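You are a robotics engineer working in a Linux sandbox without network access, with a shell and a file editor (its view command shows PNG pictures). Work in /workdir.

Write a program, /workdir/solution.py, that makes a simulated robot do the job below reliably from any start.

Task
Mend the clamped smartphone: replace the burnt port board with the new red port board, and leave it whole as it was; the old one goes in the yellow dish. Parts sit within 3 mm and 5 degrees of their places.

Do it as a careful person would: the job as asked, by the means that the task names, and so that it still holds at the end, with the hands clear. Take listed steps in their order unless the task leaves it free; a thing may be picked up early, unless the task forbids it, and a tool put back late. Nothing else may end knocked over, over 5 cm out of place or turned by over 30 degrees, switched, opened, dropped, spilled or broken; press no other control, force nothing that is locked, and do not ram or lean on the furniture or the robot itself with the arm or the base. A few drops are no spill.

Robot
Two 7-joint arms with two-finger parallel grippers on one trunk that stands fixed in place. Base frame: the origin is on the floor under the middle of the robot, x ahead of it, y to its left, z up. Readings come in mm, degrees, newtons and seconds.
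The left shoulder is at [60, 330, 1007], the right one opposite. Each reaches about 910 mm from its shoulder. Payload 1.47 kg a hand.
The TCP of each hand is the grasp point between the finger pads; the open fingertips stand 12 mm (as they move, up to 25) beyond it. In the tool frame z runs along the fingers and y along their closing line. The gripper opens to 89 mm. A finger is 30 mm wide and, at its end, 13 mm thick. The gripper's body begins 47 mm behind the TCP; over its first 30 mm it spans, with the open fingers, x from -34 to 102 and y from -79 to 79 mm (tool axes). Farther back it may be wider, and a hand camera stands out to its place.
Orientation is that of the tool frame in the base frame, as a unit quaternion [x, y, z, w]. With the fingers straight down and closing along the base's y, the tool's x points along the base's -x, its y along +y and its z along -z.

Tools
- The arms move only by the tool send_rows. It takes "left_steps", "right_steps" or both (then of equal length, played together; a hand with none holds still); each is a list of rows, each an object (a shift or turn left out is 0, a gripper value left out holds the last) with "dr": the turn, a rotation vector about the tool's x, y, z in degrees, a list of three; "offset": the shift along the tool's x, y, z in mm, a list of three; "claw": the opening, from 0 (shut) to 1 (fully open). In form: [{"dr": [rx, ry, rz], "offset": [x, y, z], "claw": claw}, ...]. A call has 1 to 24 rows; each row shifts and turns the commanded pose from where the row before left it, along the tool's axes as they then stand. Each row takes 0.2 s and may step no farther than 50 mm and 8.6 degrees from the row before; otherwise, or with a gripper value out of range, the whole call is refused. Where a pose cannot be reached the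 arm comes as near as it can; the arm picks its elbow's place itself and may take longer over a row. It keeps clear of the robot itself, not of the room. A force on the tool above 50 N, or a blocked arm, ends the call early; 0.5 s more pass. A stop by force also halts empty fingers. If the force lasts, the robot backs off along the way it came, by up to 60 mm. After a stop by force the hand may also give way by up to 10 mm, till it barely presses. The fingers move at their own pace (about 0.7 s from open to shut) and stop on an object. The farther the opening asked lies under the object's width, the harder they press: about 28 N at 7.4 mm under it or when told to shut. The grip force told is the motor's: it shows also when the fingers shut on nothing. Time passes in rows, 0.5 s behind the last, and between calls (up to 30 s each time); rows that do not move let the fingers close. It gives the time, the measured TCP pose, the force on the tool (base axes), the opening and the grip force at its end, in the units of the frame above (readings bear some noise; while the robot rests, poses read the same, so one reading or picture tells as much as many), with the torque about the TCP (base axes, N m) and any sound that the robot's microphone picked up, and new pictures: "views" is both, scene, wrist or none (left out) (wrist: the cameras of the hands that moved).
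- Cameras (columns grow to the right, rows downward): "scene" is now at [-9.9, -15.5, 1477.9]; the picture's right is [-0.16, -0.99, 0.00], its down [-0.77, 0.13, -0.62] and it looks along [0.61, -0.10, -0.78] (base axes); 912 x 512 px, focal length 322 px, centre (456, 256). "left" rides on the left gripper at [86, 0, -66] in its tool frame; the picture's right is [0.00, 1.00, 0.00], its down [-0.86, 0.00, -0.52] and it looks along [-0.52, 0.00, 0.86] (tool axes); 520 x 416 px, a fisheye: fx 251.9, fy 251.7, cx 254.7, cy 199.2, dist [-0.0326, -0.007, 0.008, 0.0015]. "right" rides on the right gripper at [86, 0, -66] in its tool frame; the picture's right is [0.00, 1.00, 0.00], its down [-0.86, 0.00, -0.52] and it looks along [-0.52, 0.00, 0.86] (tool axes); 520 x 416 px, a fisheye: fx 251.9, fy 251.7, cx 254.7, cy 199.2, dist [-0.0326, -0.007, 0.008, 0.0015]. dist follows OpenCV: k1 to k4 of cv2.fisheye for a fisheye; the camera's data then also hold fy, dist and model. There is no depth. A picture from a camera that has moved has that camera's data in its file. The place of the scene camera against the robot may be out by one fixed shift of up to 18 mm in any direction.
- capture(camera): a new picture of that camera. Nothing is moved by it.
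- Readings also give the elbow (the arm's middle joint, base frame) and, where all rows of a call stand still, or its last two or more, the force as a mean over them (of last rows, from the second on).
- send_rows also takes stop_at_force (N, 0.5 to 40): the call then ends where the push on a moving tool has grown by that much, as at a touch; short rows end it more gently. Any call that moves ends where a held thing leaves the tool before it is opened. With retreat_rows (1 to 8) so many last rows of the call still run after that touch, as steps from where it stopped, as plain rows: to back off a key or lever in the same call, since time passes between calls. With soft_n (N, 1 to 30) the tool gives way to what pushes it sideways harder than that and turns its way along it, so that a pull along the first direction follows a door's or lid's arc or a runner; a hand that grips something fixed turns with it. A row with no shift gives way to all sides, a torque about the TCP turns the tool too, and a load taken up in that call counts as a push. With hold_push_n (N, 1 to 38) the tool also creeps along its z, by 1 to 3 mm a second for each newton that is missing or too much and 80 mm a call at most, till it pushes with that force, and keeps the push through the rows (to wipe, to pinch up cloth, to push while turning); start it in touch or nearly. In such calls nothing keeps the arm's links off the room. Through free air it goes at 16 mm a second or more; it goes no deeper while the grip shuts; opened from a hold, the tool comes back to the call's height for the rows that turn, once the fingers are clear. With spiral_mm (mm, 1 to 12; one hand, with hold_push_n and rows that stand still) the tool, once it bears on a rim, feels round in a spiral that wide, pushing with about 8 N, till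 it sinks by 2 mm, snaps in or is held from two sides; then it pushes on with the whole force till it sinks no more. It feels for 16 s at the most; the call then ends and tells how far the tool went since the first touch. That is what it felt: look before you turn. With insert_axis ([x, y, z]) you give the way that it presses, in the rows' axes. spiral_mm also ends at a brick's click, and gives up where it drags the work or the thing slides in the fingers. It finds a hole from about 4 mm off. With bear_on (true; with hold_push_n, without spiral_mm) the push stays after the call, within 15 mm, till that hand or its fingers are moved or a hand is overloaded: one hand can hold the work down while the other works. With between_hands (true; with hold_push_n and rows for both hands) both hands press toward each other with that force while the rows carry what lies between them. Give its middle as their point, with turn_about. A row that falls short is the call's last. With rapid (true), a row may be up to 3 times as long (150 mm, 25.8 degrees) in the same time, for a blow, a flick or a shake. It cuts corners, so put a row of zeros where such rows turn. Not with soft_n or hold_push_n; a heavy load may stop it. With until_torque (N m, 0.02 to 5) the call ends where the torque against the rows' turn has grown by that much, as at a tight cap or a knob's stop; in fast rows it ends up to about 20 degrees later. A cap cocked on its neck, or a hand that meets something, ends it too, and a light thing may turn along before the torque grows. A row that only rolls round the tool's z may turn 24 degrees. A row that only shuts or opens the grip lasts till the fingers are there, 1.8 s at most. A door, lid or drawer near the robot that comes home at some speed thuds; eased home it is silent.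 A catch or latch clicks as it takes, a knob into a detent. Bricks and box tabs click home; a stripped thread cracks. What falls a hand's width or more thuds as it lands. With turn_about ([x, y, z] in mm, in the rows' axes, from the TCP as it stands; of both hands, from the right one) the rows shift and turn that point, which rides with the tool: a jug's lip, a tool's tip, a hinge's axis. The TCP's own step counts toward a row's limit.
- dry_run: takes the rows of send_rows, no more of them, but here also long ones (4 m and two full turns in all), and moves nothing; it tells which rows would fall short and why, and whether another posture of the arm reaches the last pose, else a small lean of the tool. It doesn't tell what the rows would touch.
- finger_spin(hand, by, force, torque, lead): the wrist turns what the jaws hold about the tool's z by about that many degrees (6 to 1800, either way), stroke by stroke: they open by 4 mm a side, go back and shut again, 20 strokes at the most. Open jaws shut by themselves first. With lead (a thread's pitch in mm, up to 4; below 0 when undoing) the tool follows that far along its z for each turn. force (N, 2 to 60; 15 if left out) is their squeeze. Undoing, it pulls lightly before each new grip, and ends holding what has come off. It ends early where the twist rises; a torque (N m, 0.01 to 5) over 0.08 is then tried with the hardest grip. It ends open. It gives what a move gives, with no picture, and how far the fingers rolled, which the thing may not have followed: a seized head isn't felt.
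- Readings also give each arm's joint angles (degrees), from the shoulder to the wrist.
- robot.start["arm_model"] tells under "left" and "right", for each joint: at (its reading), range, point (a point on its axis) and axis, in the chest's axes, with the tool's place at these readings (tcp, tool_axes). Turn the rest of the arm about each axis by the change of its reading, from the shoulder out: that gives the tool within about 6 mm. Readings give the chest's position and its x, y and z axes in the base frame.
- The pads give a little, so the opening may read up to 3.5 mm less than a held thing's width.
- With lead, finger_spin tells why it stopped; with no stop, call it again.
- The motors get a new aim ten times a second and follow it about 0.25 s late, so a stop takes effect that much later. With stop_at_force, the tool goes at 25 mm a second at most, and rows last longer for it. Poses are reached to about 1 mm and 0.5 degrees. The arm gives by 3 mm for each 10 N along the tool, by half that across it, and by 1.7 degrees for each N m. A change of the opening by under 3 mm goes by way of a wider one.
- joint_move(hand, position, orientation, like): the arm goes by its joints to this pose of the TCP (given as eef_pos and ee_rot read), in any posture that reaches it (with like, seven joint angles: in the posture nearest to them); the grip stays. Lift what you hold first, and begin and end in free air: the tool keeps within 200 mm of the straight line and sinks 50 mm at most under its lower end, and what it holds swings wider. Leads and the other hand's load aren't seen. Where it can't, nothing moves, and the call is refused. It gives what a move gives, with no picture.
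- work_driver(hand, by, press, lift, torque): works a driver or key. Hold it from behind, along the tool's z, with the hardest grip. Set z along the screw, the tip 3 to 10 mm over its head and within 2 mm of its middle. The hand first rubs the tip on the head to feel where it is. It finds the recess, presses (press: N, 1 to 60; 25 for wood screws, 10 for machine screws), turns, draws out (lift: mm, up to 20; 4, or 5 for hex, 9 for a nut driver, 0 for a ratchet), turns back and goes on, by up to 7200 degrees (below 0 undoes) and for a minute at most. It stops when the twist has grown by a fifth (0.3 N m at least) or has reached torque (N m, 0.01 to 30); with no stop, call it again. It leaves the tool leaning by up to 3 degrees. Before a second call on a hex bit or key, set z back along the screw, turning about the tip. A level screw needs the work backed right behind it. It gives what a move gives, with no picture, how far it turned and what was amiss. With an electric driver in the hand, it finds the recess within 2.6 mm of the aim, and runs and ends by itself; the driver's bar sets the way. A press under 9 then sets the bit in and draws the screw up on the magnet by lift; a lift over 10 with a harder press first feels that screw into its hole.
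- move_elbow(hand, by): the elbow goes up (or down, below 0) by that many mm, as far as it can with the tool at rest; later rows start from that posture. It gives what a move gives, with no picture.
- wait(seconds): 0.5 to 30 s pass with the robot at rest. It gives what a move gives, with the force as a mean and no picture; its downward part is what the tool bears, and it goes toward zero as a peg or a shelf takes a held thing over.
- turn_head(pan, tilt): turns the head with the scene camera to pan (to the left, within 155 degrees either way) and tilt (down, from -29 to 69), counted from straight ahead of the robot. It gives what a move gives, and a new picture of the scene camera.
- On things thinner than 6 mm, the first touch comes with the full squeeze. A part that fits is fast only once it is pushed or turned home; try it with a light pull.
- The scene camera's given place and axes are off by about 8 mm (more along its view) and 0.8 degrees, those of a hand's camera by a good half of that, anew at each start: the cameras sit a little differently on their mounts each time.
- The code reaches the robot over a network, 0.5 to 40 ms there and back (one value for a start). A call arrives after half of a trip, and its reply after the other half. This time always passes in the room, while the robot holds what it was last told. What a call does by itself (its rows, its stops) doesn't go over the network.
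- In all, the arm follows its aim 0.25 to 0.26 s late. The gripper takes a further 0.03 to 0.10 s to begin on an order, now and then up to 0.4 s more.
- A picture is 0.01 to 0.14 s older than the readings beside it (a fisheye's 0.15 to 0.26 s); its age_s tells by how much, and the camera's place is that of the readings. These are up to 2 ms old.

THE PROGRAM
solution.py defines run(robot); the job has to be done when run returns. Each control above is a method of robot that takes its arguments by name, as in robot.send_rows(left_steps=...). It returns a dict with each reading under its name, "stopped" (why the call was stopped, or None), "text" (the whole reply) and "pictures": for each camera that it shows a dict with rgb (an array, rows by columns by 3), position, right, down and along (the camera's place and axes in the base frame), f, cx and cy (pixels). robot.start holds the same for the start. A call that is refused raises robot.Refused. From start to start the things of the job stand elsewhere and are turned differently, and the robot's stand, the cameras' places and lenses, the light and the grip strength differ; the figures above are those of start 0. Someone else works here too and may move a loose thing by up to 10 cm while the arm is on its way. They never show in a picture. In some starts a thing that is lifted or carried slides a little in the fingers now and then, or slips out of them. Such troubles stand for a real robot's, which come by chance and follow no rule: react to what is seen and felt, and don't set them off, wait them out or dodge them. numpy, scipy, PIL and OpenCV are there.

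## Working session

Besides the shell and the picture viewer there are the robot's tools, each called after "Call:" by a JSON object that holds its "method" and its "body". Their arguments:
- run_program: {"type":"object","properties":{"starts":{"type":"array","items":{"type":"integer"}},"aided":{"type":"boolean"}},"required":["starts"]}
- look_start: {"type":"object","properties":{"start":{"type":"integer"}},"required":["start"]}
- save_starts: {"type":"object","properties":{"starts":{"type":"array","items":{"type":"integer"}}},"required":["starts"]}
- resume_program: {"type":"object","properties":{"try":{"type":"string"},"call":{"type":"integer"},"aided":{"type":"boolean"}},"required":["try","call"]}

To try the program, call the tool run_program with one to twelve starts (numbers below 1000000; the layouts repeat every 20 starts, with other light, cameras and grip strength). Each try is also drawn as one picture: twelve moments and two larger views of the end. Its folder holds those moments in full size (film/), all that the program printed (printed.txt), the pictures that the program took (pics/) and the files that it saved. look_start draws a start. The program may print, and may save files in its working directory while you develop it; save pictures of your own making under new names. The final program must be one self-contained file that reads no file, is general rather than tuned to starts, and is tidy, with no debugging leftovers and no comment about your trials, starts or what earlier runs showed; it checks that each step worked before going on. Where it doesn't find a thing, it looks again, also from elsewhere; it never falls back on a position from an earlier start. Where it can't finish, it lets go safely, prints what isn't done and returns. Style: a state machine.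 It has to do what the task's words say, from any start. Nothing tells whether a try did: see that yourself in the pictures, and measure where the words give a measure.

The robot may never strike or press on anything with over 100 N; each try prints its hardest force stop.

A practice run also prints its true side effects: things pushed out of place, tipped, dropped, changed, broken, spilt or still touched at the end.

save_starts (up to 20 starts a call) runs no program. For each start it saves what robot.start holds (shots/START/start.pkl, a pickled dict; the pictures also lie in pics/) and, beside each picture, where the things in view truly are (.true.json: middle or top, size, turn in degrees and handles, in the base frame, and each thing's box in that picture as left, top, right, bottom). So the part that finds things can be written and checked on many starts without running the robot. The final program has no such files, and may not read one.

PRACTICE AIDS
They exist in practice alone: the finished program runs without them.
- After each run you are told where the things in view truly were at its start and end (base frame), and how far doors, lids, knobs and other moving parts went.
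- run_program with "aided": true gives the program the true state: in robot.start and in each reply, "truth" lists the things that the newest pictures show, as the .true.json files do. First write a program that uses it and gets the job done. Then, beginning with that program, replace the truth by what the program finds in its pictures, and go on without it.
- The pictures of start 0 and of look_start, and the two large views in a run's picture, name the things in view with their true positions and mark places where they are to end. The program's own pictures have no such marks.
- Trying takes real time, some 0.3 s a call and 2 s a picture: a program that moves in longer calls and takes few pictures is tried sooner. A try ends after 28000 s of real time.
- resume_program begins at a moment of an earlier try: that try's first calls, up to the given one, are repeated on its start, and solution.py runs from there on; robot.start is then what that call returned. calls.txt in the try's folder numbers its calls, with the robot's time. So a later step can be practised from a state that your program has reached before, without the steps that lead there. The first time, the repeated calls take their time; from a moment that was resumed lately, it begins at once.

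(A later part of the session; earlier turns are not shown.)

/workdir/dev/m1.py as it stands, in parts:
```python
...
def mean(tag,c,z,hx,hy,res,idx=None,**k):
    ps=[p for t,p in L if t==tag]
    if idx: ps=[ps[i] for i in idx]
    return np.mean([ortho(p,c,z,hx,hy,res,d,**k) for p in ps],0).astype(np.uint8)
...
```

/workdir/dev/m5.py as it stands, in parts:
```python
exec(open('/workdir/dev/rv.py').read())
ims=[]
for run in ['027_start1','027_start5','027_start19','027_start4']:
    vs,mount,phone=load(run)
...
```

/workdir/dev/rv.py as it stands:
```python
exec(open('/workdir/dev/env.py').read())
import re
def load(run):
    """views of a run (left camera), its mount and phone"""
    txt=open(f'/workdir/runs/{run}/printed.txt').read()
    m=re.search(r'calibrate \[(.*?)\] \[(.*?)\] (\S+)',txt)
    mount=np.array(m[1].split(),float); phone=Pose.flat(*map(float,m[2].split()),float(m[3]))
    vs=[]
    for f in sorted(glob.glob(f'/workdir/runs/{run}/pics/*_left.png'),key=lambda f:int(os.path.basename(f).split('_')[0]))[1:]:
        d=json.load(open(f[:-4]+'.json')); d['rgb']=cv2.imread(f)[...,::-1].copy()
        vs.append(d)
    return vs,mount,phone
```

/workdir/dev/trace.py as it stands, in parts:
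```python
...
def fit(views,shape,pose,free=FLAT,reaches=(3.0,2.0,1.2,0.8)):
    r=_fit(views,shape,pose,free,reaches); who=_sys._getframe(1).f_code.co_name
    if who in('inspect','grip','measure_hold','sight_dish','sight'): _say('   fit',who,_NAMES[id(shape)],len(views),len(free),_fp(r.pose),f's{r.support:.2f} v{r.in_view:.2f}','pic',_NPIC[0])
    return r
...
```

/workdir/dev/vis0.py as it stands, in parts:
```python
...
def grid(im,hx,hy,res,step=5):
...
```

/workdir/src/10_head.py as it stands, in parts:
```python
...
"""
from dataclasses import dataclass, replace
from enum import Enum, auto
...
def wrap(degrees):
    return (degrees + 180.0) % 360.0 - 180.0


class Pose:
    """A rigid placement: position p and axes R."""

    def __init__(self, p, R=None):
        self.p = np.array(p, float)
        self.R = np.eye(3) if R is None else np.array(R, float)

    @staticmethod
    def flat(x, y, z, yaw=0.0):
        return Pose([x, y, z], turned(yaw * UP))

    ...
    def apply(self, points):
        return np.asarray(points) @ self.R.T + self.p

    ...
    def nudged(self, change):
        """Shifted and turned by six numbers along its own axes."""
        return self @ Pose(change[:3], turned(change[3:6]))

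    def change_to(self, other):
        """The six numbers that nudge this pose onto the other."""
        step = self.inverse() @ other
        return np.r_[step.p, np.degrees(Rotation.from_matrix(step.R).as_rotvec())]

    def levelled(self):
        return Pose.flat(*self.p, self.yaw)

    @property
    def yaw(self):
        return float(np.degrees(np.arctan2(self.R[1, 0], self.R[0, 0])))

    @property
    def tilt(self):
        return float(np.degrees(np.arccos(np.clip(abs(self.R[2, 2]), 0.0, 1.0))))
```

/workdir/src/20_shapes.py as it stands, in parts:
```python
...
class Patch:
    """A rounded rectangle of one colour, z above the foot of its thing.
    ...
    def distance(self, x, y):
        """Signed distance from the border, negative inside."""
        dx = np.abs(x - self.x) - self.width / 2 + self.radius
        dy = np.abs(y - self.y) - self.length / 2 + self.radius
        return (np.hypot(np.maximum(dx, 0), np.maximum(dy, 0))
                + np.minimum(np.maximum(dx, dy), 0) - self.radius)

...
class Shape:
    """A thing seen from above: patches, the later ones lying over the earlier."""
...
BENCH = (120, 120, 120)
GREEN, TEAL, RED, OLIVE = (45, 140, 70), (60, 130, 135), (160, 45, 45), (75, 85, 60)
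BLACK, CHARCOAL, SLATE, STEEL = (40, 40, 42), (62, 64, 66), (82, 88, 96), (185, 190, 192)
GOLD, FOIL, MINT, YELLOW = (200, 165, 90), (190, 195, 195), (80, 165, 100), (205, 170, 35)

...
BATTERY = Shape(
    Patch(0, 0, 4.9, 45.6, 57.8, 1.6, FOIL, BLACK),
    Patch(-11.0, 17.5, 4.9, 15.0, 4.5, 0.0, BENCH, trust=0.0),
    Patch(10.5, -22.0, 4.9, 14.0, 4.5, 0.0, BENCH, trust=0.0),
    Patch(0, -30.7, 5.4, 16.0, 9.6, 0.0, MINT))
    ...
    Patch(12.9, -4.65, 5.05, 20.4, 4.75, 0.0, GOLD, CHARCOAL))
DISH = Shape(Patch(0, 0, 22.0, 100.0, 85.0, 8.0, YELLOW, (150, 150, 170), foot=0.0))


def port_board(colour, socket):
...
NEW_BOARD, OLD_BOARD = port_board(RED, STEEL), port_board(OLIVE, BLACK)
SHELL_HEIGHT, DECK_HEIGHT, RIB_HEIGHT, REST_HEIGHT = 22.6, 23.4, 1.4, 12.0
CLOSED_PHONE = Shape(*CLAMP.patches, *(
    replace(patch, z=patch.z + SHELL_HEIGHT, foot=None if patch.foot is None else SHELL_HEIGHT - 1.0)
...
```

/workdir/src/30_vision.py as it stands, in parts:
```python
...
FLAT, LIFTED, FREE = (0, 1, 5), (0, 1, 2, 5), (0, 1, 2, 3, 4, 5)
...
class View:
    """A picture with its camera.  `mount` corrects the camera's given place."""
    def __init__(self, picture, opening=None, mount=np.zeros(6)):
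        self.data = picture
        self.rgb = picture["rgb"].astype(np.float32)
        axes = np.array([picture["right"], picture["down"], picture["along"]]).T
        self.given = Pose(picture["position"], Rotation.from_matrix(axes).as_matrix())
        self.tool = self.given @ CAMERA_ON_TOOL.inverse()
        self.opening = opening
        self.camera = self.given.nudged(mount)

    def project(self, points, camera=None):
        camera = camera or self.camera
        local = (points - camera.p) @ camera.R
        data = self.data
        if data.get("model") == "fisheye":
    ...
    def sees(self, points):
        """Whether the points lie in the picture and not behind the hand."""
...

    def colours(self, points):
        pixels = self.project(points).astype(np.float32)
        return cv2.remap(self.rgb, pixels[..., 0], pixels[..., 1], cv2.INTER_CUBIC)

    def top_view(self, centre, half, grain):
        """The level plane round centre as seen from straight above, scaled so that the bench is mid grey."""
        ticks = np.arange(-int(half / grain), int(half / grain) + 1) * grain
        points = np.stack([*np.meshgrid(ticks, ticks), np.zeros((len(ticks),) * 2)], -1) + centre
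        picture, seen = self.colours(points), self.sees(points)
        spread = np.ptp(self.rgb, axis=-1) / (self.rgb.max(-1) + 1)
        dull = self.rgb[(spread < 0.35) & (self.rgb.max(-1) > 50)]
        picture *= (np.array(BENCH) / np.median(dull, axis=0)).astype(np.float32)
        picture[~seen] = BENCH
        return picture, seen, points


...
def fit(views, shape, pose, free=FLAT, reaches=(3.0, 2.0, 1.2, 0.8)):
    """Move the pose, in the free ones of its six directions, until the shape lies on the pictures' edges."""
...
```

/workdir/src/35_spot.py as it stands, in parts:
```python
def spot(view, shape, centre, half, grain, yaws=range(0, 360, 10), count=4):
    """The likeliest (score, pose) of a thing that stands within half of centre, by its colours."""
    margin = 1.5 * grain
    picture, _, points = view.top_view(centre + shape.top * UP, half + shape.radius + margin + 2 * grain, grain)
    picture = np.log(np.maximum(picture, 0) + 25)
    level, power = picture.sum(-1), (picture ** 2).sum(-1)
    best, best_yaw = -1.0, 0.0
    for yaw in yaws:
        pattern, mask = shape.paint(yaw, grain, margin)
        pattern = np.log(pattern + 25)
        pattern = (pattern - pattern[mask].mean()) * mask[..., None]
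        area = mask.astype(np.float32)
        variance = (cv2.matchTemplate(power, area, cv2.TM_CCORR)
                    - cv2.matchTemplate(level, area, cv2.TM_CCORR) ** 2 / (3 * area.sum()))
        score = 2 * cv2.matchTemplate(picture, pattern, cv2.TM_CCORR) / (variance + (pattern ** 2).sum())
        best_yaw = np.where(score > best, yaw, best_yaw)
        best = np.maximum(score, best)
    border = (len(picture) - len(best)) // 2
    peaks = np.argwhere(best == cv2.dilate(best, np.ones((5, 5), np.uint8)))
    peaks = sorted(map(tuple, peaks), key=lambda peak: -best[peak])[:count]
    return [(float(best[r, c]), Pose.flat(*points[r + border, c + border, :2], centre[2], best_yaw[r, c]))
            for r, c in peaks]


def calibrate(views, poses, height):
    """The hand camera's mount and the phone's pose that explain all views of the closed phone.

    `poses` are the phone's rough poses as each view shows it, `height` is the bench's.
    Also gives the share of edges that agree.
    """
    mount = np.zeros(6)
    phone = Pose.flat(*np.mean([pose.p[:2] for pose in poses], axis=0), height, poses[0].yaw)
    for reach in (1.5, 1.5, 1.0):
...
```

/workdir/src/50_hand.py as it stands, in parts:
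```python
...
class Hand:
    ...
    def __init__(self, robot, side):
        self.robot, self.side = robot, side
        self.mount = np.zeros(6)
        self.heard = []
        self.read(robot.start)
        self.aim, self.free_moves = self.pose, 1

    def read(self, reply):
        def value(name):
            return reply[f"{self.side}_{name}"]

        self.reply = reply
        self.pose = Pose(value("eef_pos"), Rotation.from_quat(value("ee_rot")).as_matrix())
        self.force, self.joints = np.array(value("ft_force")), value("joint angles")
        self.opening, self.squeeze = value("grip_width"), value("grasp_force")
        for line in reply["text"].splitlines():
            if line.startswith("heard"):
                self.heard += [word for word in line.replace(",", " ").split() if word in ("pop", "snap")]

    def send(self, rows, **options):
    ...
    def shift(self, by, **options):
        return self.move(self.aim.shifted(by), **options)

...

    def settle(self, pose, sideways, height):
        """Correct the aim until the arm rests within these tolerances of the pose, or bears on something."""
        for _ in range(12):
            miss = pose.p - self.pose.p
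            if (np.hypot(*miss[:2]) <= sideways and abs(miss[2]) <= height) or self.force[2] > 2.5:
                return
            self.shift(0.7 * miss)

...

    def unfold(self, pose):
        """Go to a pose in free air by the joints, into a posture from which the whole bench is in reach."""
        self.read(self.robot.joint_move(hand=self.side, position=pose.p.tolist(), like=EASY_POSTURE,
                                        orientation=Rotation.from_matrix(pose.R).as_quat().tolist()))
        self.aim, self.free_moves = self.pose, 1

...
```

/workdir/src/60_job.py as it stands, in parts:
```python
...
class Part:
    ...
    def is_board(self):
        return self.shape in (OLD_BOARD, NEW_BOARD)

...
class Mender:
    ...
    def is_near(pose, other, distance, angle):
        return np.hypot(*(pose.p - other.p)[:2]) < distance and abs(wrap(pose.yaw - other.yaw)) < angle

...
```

```bash
cd /workdir; python3 - <<'E'
import re
s=open('src/30_vision.py').read()
s=s.replace('''        self.camera = self.given.nudged(mount)

    def project''','''        self.camera = self.given.nudged(mount)
        brightest = self.rgb.max(axis=-1)
        dull = self.rgb[(np.ptp(self.rgb, axis=-1) < 0.35 * (brightest + 1)) & (brightest > 50)]
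        self.balance = (np.array(BENCH) / np.median(dull, axis=0)).astype(np.float32)

    def project''')
s=s.replace('''    def colours(self, points):
        pixels = self.project(points).astype(np.float32)
        return cv2.remap(self.rgb, pixels[..., 0], pixels[..., 1], cv2.INTER_CUBIC)
''','''    def colours(self, points):
        """The colours at a grid of points, scaled so that the bench is mid grey."""
        pixels = self.project(points).astype(np.float32)
        return cv2.remap(self.rgb, pixels[..., 0], pixels[..., 1], cv2.INTER_CUBIC).clip(0) * self.balance
''')
s=s.replace('''        """The level plane round centre as seen from straight above, scaled so that the bench is mid grey."""''','''        """The level plane round centre as seen from straight above."""''')
s=s.replace('''        spread = np.ptp(self.rgb, axis=-1) / (self.rgb.max(-1) + 1)
        dull = self.rgb[(spread < 0.35) & (self.rgb.max(-1) > 50)]
        picture *= (np.array(BENCH) / np.median(dull, axis=0)).astype(np.float32)
''','')
open('src/30_vision.py','w').write(s)
s=open('src/35_spot.py').read()
s=s.replace('np.log(np.maximum(picture, 0) + 25)','np.log(picture + 25)')
s=s.replace('''def calibrate(''','''def hue(colours):
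    """Colours without their brightness."""
    level = np.log(np.asarray(colours) + 25.0)
    return level - level.mean(axis=-1, keepdims=True)


def colour_miss(view, shape, pose):
    """How far the worst of the shape's patches is from its colour, if the thing has this pose."""
    worst = 0.0
    for index, patch in enumerate(shape.patches):
        x, y = np.meshgrid(patch.x + np.linspace(-0.4, 0.4, 9) * patch.width,
                           patch.y + np.linspace(-0.35, 0.35, 9) * patch.length)
        points = pose.apply(np.stack([x, y, np.full_like(x, patch.z)], -1))
        shown = view.sees(points)
        for other in shape.patches[index + 1:]:
            shown &= other.distance(x, y) > 1.0
        if not patch.line and patch.width * patch.length > 60 and shown.sum() > 10:
            misses = np.linalg.norm(hue(view.colours(points)) - hue(patch.colour), axis=-1)
            worst = max(worst, float(np.percentile(misses[shown], 65)))
    return worst


def calibrate(''')
open('src/35_spot.py','w').write(s)
E
cat > dev/m6.py <<'E'
exec(open('/workdir/dev/rv.py').read())
import collections
R=collections.defaultdict(list)
for run in ['027_start1','027_start5','027_start19','027_start4','027_start6','027_start17','026_start2']:
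    vs,mount,phone=load(run)
    txt=open(f'/workdir/runs/{run}/printed.txt').read()
    for m in re.finditer(r'fit (\w+) (\w+) (\d) 3 \((\S+?),(\S+?),(\S+?);([-\d.]+).*?\) s(\S+) v\S+ pic (\d+)',txt):
        who,name,n=m[1],m[2],int(m[9]); sh=globals()[name]
        if float(m[8])<0.4: continue
        pose=phone@Pose.flat(*map(float,m.group(4,5,6,7)))
        op={'grip':{'SHELL':67,'AERIAL':60,'BATTERY':53,'SPEAKER':60}.get(name,22),'measure_hold':{'SHELL':60,'AERIAL':53,'BATTERY':46,'SPEAKER':53}.get(name,17)}.get(who,89)
        if n-2>=len(vs): continue
        v=View(vs[n-2],op,mount)
        if name=='DISH' and v.tool.p[2]<900: v.opening=17; who='hand'
        R[name,who].append(round(colour_miss(v,sh,pose),2))
        if 'BOARD' in name and who=='inspect': R[name,'other'].append(round(colour_miss(v,NEW_BOARD if name[0]=='O' else OLD_BOARD,pose),2))
        if who=='measure_hold':
            r=fit([v],sh,pose,LIFTED,(3,2,1)); R[name,'dz'].append(round(pose.change_to(r.pose)[2],1))
        if name=='OLD_BOARD' and who=='inspect' and abs(float(m[5])+49)<1: R['bay','x'].append(round(colour_miss(v,BATTERY,phone@Pose([0,-7,23.4])),2))
for k in sorted(R): print(k,sorted(R[k])[::max(1,len(R[k])//14)],max(R[k]))
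E
python3 dev/m6.py
```

```text
('AERIAL', 'dz') [np.float64(-0.5), np.float64(0.0), np.float64(0.3)] 0.3
('AERIAL', 'grip') [0.05, 0.06, 0.07, 0.07, 0.08, 0.09, 0.09, 0.09, 0.09, 0.11] 0.11
('AERIAL', 'inspect') [0.07, 0.07, 0.09, 0.09, 0.1, 0.1, 0.1, 0.11, 0.11, 0.11, 0.11, 0.12, 0.12, 0.12, 0.12, 0.13, 0.13, 0.13, 0.14, 0.15] 0.15
('AERIAL', 'measure_hold') [0.37, 0.38, 0.44] 0.44
('BATTERY', 'dz') [np.float64(0.0), np.float64(0.4), np.float64(1.4)] 1.4
('BATTERY', 'grip') [0.13, 0.16, 0.17, 0.17, 0.18, 0.18, 0.19, 0.19, 0.19, 0.19, 0.2, 0.2, 0.2, 0.2, 0.2, 0.2, 0.21, 0.21, 0.21, 0.21, 0.21, 0.21, 0.21, 0.22] 0.22
('BATTERY', 'inspect') [0.11, 0.15, 0.16, 0.16, 0.17, 0.18, 0.18, 0.18, 0.19, 0.19, 0.19, 0.19, 0.19, 0.2, 0.2, 0.21, 0.21] 0.21
('BATTERY', 'measure_hold') [0.17, 0.17, 0.2] 0.2
('DISH', 'hand') [0.0, 0.38, 0.42, 0.44, 0.44, 0.45, 0.45, 0.46, 0.48, 0.58, 0.6, 0.6, 0.61, 0.61, 0.63] 0.63
('NEW_BOARD', 'dz') [np.float64(-0.2), np.float64(0.2), np.float64(1.2)] 1.2
('NEW_BOARD', 'grip') [0.31, 0.34, 0.35, 0.36, 0.36, 0.37, 0.37, 0.37, 0.37, 0.37, 0.37, 0.38, 0.39, 0.39, 0.39, 0.41, 0.42] 0.42
('NEW_BOARD', 'inspect') [0.24, 0.24, 0.26, 0.3, 0.3, 0.31, 0.32, 0.32, 0.33, 0.33, 0.34, 0.34, 0.34, 0.34, 0.35, 0.35, 0.36, 0.36, 0.38, 0.38] 0.38
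('NEW_BOARD', 'measure_hold') [0.39, 0.42, 0.49] 0.49
('NEW_BOARD', 'other') [0.6, 0.61, 0.61, 0.62, 0.62, 0.62, 0.63, 0.63, 0.63, 0.64, 0.64, 0.65, 0.65, 0.65, 0.67, 0.67, 0.72, 0.74, 0.76, 0.83] 0.83
('OLD_BOARD', 'grip') [0.12, 0.13, 0.13, 0.13, 0.14, 0.14, 0.14, 0.14, 0.14, 0.14, 0.15, 0.15, 0.15, 0.45, 0.48, 0.5, 0.57] 0.57
('OLD_BOARD', 'inspect') [0.12, 0.13, 0.13, 0.13, 0.13, 0.13, 0.13, 0.14, 0.14, 0.14, 0.14, 0.14, 0.14, 0.15, 0.63, 0.65, 0.68, 0.7] 0.7
('OLD_BOARD', 'other') [0.3, 0.33, 0.34, 0.37, 0.39, 0.74, 0.75, 0.75, 0.75, 0.75, 0.76, 0.76, 0.76, 0.76, 0.77, 0.78, 0.79, 0.79] 0.8
('SHELL', 'dz') [np.float64(0.5), np.float64(0.7), np.float64(0.7), np.float64(1.3)] 1.3
('SHELL', 'grip') [0.08, 0.08, 0.09, 0.09, 0.1, 0.11, 0.11, 0.11, 0.11, 0.12, 0.14, 0.15, 0.16] 0.16
('SHELL', 'inspect') [0.06, 0.07, 0.08, 0.08, 0.08, 0.09, 0.1, 0.1, 0.1, 0.11, 0.11, 0.13, 0.13, 0.15, 0.15, 0.15, 0.16, 0.16, 0.17, 0.18, 0.18, 0.18] 0.18
('SHELL', 'measure_hold') [0.12, 0.12, 0.12, 0.15] 0.15
('SPEAKER', 'dz') [np.float64(-0.5), np.float64(-0.2), np.float64(1.0), np.float64(1.1)] 1.1
('SPEAKER', 'grip') [0.04, 0.06, 0.06, 0.07, 0.07, 0.08, 0.08, 0.08, 0.08] 0.08
('SPEAKER', 'inspect') [0.05, 0.05, 0.06, 0.06, 0.06, 0.06, 0.07, 0.07, 0.07, 0.07, 0.08, 0.08, 0.08, 0.08, 0.08, 0.08, 0.08, 0.09] 0.09
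('SPEAKER', 'measure_hold') [0.05, 0.06, 0.06, 0.07] 0.07
('bay', 'x') [0.4, 0.4, 0.4, 0.41, 0.42, 0.42] 0.42
```

```bash
cd /workdir; cat > dev/m7.py <<'E'
exec(open('/workdir/dev/rv.py').read())
import collections
R=collections.defaultdict(list)
for run in ['027_start1','027_start5','027_start19','027_start4','027_start6','027_start17','026_start2']:
    vs,mount,phone=load(run)
    txt=open(f'/workdir/runs/{run}/printed.txt').read()
    seen=set()
    for m in re.finditer(r'fit (inspect|sight_dish) (\w+) (\d) 3 \((\S+?),(\S+?),(\S+?);([-\d.]+).*?\) s(\S+) v\S+ pic (\d+)',txt):
        who,name,n=m[1],m[2],int(m[9]); sh=globals()[name]
        if float(m[8])<0.6 or name in seen or n-2>=len(vs): continue
        seen.add(name)
        pose=phone@Pose.flat(*map(float,m.group(4,5,6,7)))
        v=View(vs[n-2],89,mount)
        for i,p in enumerate(sh.patches):
            x, y = np.meshgrid(p.x + np.linspace(-0.4, 0.4, 9) * p.width, p.y + np.linspace(-0.35, 0.35, 9) * p.length)
            pts=pose.apply(np.stack([x,y,np.full_like(x,p.z)],-1)); ok=v.sees(pts)
            for o in sh.patches[i+1:]: ok&=o.distance(x,y)>1
            if ok.sum()>10 and p.width*p.length>60: R[name,i,p.colour].append(np.median(v.colours(pts)[ok],0).astype(int).tolist())
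for k in R: print(k,R[k])
E
python3 dev/m7.py
```

```text
('SHELL', 0, (60, 130, 135)) [[34, 107, 111], [45, 109, 113], [31, 81, 83], [35, 106, 110], [33, 95, 98], [39, 111, 114], [39, 103, 106]]
('SHELL', 1, (40, 40, 42)) [[32, 34, 33], [45, 47, 45], [32, 35, 33], [32, 33, 31], [33, 34, 32], [39, 42, 39], [38, 41, 39]]
('AERIAL', 0, (82, 88, 96)) [[69, 74, 73], [69, 74, 74], [49, 51, 51], [65, 70, 73], [54, 58, 60], [64, 69, 70], [62, 66, 68]]
('AERIAL', 1, (40, 40, 42)) [[34, 35, 34], [41, 41, 40], [26, 25, 25], [32, 32, 32], [31, 32, 31], [35, 35, 34], [34, 36, 34]]
('AERIAL', 2, (200, 165, 90)) [[70, 75, 72], [72, 73, 71], [51, 52, 51], [71, 73, 72], [55, 60, 60], [67, 70, 70], [62, 67, 66]]
('AERIAL', 3, (200, 165, 90)) [[69, 76, 83], [66, 71, 77], [48, 52, 56], [66, 72, 78], [55, 62, 67], [63, 70, 74], [61, 67, 72]]
('BATTERY', 0, (190, 195, 195)) [[150, 159, 164], [143, 153, 153], [112, 118, 116], [144, 153, 151], [129, 135, 135], [144, 152, 153], [136, 146, 146]]
('BATTERY', 1, (120, 120, 120)) [[146, 154, 159], [145, 156, 155], [119, 125, 125], [148, 157, 155], [139, 147, 147], [144, 153, 154], [138, 147, 148]]
('BATTERY', 2, (120, 120, 120)) [[122, 126, 128], [121, 128, 129], [93, 96, 96], [120, 124, 123], [101, 104, 105], [122, 127, 128], [105, 109, 109]]
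('BATTERY', 3, (80, 165, 100)) [[43, 132, 77], [47, 131, 77], [37, 103, 61], [39, 123, 69], [40, 117, 70], [42, 125, 73], [43, 125, 73]]
('SPEAKER', 0, (62, 64, 66)) [[41, 44, 46], [44, 47, 48], [36, 39, 40], [38, 41, 43], [43, 45, 47], [41, 45, 47]]
('SPEAKER', 1, (150, 152, 152)) [[130, 139, 143], [134, 142, 146], [110, 121, 123], [123, 132, 135], [135, 143, 147], [132, 142, 144]]
('SPEAKER', 2, (200, 165, 90)) [[171, 147, 73], [167, 143, 73], [141, 121, 62], [161, 136, 68], [174, 145, 73], [165, 141, 72]]
('DISH', 0, (205, 170, 35)) [[181, 165, 71], [178, 154, 58], [188, 175, 97], [195, 178, 93], [183, 167, 71], [86, 76, 35]]
('OLD_BOARD', 0, (75, 85, 60)) [[49, 50, 33], [57, 63, 46], [36, 33, 22], [32, 31, 21], [55, 60, 44], [46, 54, 34]]
('OLD_BOARD', 3, (185, 190, 192)) [[112, 120, 117], [125, 132, 129], [82, 84, 81], [89, 94, 91], [120, 129, 128], [114, 124, 122]]
('OLD_BOARD', 4, (185, 190, 192)) [[128, 138, 137], [138, 147, 145], [116, 121, 120], [113, 122, 120], [137, 147, 147], [128, 138, 137]]
('NEW_BOARD', 0, (160, 45, 45)) [[123, 39, 29], [109, 44, 35], [80, 28, 22], [112, 40, 34]]
('NEW_BOARD', 3, (185, 190, 192)) [[108, 112, 106], [119, 122, 113], [88, 92, 89], [115, 125, 121]]
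('NEW_BOARD', 4, (185, 190, 192)) [[118, 123, 120], [152, 163, 161], [121, 126, 125], [128, 138, 137]]
```

```bash
cd /workdir; cp -r src src_ctx3; python3 - <<'E'
s=open('src/20_shapes.py').read()
s=s.replace("GREEN, TEAL, RED, OLIVE = (45, 140, 70), (60, 130, 135), (160, 45, 45), (75, 85, 60)","GREEN, TEAL, RED, OLIVE = (45, 140, 70), (52, 130, 135), (150, 52, 44), (70, 77, 54)")
s=s.replace("(80, 165, 100), (205, 170, 35)","(55, 160, 92), (200, 175, 65)")
s=s.replace('''DISH = Shape(Patch(0, 0, 22.0, 100.0, 85.0, 8.0, YELLOW, (150, 150, 170), foot=0.0))''','''DISH = Shape(
    Patch(0, 0, 22.0, 100.0, 85.0, 8.0, YELLOW, (150, 150, 170), foot=0.0),
    Patch(0, 0, 4.0, 90.0, 74.0, 6.0, YELLOW, trust=0.0))''')
s=s.replace("SHELL_HEIGHT, DECK_HEIGHT, RIB_HEIGHT, REST_HEIGHT = 22.6, 23.4, 1.4, 12.0\n","SHELL_HEIGHT, DECK_HEIGHT = 22.6, 23.4\n")
open('src/20_shapes.py','w').write(s)
s=open('src/35_spot.py').read()
s=s.replace("float(np.percentile(misses[shown], 65))","float(np.median(misses[shown]))")
open('src/35_spot.py','w').write(s)
s=open('src/10_head.py').read()
s=s.replace('''class Pose:''','''def grid(width, length):
    """Points that cover a level rectangle round the origin."""
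    x, y = np.meshgrid(*(np.linspace(-side / 2, side / 2, int(side / 6) + 2) for side in (width, length)))
    return np.stack([x.ravel(), y.ravel(), np.zeros(x.size)], axis=-1)


class Pose:''')
s=s.replace('''    def levelled(self):''','''    def is_near(self, other, distance, angle=360.0):
        """Whether the two poses agree as seen from above."""
        return np.hypot(*(self.p - other.p)[:2]) < distance and abs(wrap(self.yaw - other.yaw)) < angle

    def levelled(self):''')
open('src/10_head.py','w').write(s)
s=open('src/50_hand.py').read()
s=s.replace('''        self.heard = []
''','''        self.last_sound, self.open_catches = None, 0
''')
s=s.replace('''            if line.startswith("heard"):
                self.heard += [word for word in line.replace(",", " ").split() if word in ("pop", "snap")]
''','''            for sound in re.findall(r"\\b(?:pop|snap)\\b", line) if line.startswith("heard") else []:
                self.last_sound = sound
                self.open_catches += 1 if sound == "pop" else -1
''')
s=s.replace('''    def settle(''','''    def drag(self, by, force=3.0):
        """Shift while bearing down on what lies under the fingertips."""
        self.shift(by, pace=2.0, hold_push_n=force)
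        self.aim, self.free_moves = Pose(self.pose.p, self.aim.R), 0

    def settle(''')
s=s.replace('''    def unfold(''','''    @property
    def is_twisted(self):
        return not 20.0 < self.joints[0] < 120.0

    def unfold(''')
open('src/50_hand.py','w').write(s)
s=open('src/10_head.py').read()
s=s.replace("from dataclasses import","import re\nfrom dataclasses import")
open('src/10_head.py','w').write(s)
E
python3 dev/m6.py | grep -v dz | cut -c1-200
```

```text
('AERIAL', 'grip') [0.03, 0.04, 0.04, 0.04, 0.04, 0.04, 0.05, 0.05, 0.05, 0.05] 0.05
('AERIAL', 'inspect') [0.03, 0.03, 0.04, 0.04, 0.04, 0.04, 0.04, 0.04, 0.04, 0.04, 0.04, 0.04, 0.04, 0.04, 0.04, 0.04, 0.05, 0.05, 0.06, 0.06] 0.06
('AERIAL', 'measure_hold') [0.14, 0.17, 0.39] 0.39
('BATTERY', 'grip') [0.03, 0.04, 0.04, 0.04, 0.04, 0.04, 0.04, 0.04, 0.04, 0.04, 0.04, 0.04, 0.04, 0.04, 0.05, 0.05, 0.05, 0.05, 0.05, 0.05, 0.05, 0.05, 0.06, 0.08] 0.08
('BATTERY', 'inspect') [0.04, 0.04, 0.05, 0.05, 0.05, 0.05, 0.05, 0.05, 0.05, 0.05, 0.06, 0.06, 0.06, 0.06, 0.06, 0.07, 0.09] 0.09
('BATTERY', 'measure_hold') [0.04, 0.04, 0.04] 0.04
('DISH', 'hand') [0.0, 0.06, 0.08, 0.08, 0.09, 0.09, 0.1, 0.12, 0.15, 0.24, 0.25, 0.25, 0.25, 0.26, 0.29] 0.29
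('NEW_BOARD', 'grip') [0.1, 0.16, 0.17, 0.17, 0.18, 0.19, 0.19, 0.2, 0.2, 0.2, 0.21, 0.22, 0.22, 0.22, 0.22, 0.23, 0.23] 0.23
('NEW_BOARD', 'inspect') [0.07, 0.12, 0.13, 0.13, 0.14, 0.15, 0.15, 0.15, 0.15, 0.15, 0.16, 0.17, 0.17, 0.17, 0.17, 0.18, 0.18, 0.18, 0.18, 0.22] 0.22
('NEW_BOARD', 'measure_hold') [0.17, 0.22, 0.37] 0.37
('NEW_BOARD', 'other') [0.52, 0.52, 0.53, 0.53, 0.54, 0.55, 0.55, 0.55, 0.55, 0.56, 0.57, 0.57, 0.57, 0.57, 0.58, 0.58, 0.62, 0.63, 0.69, 0.74] 0.74
('OLD_BOARD', 'grip') [0.1, 0.1, 0.1, 0.1, 0.11, 0.11, 0.11, 0.11, 0.12, 0.12, 0.12, 0.12, 0.13, 0.4, 0.41, 0.46, 0.47] 0.47
('OLD_BOARD', 'inspect') [0.09, 0.1, 0.1, 0.1, 0.11, 0.11, 0.11, 0.11, 0.11, 0.11, 0.11, 0.11, 0.12, 0.12, 0.56, 0.57, 0.59, 0.61] 0.61
('OLD_BOARD', 'other') [0.08, 0.1, 0.11, 0.13, 0.17, 0.62, 0.63, 0.63, 0.64, 0.64, 0.65, 0.65, 0.66, 0.66, 0.66, 0.67, 0.68, 0.68] 0.69
('SHELL', 'grip') [0.05, 0.05, 0.05, 0.06, 0.06, 0.06, 0.06, 0.07, 0.07, 0.07, 0.07, 0.07, 0.08] 0.08
('SHELL', 'inspect') [0.04, 0.05, 0.05, 0.05, 0.05, 0.05, 0.05, 0.05, 0.05, 0.05, 0.05, 0.05, 0.06, 0.06, 0.06, 0.06, 0.07, 0.07, 0.08, 0.09, 0.09, 0.09] 0.09
('SHELL', 'measure_hold') [0.06, 0.09, 0.09, 0.09] 0.09
('SPEAKER', 'grip') [0.04, 0.05, 0.06, 0.06, 0.06, 0.07, 0.07, 0.07, 0.07] 0.07
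('SPEAKER', 'inspect') [0.04, 0.04, 0.05, 0.05, 0.05, 0.06, 0.06, 0.06, 0.06, 0.06, 0.07, 0.07, 0.07, 0.07, 0.07, 0.07, 0.07, 0.08] 0.08
('SPEAKER', 'measure_hold') [0.05, 0.05, 0.05, 0.06] 0.06
('bay', 'x') [0.55, 0.55, 0.55, 0.56, 0.56, 0.57] 0.57
```

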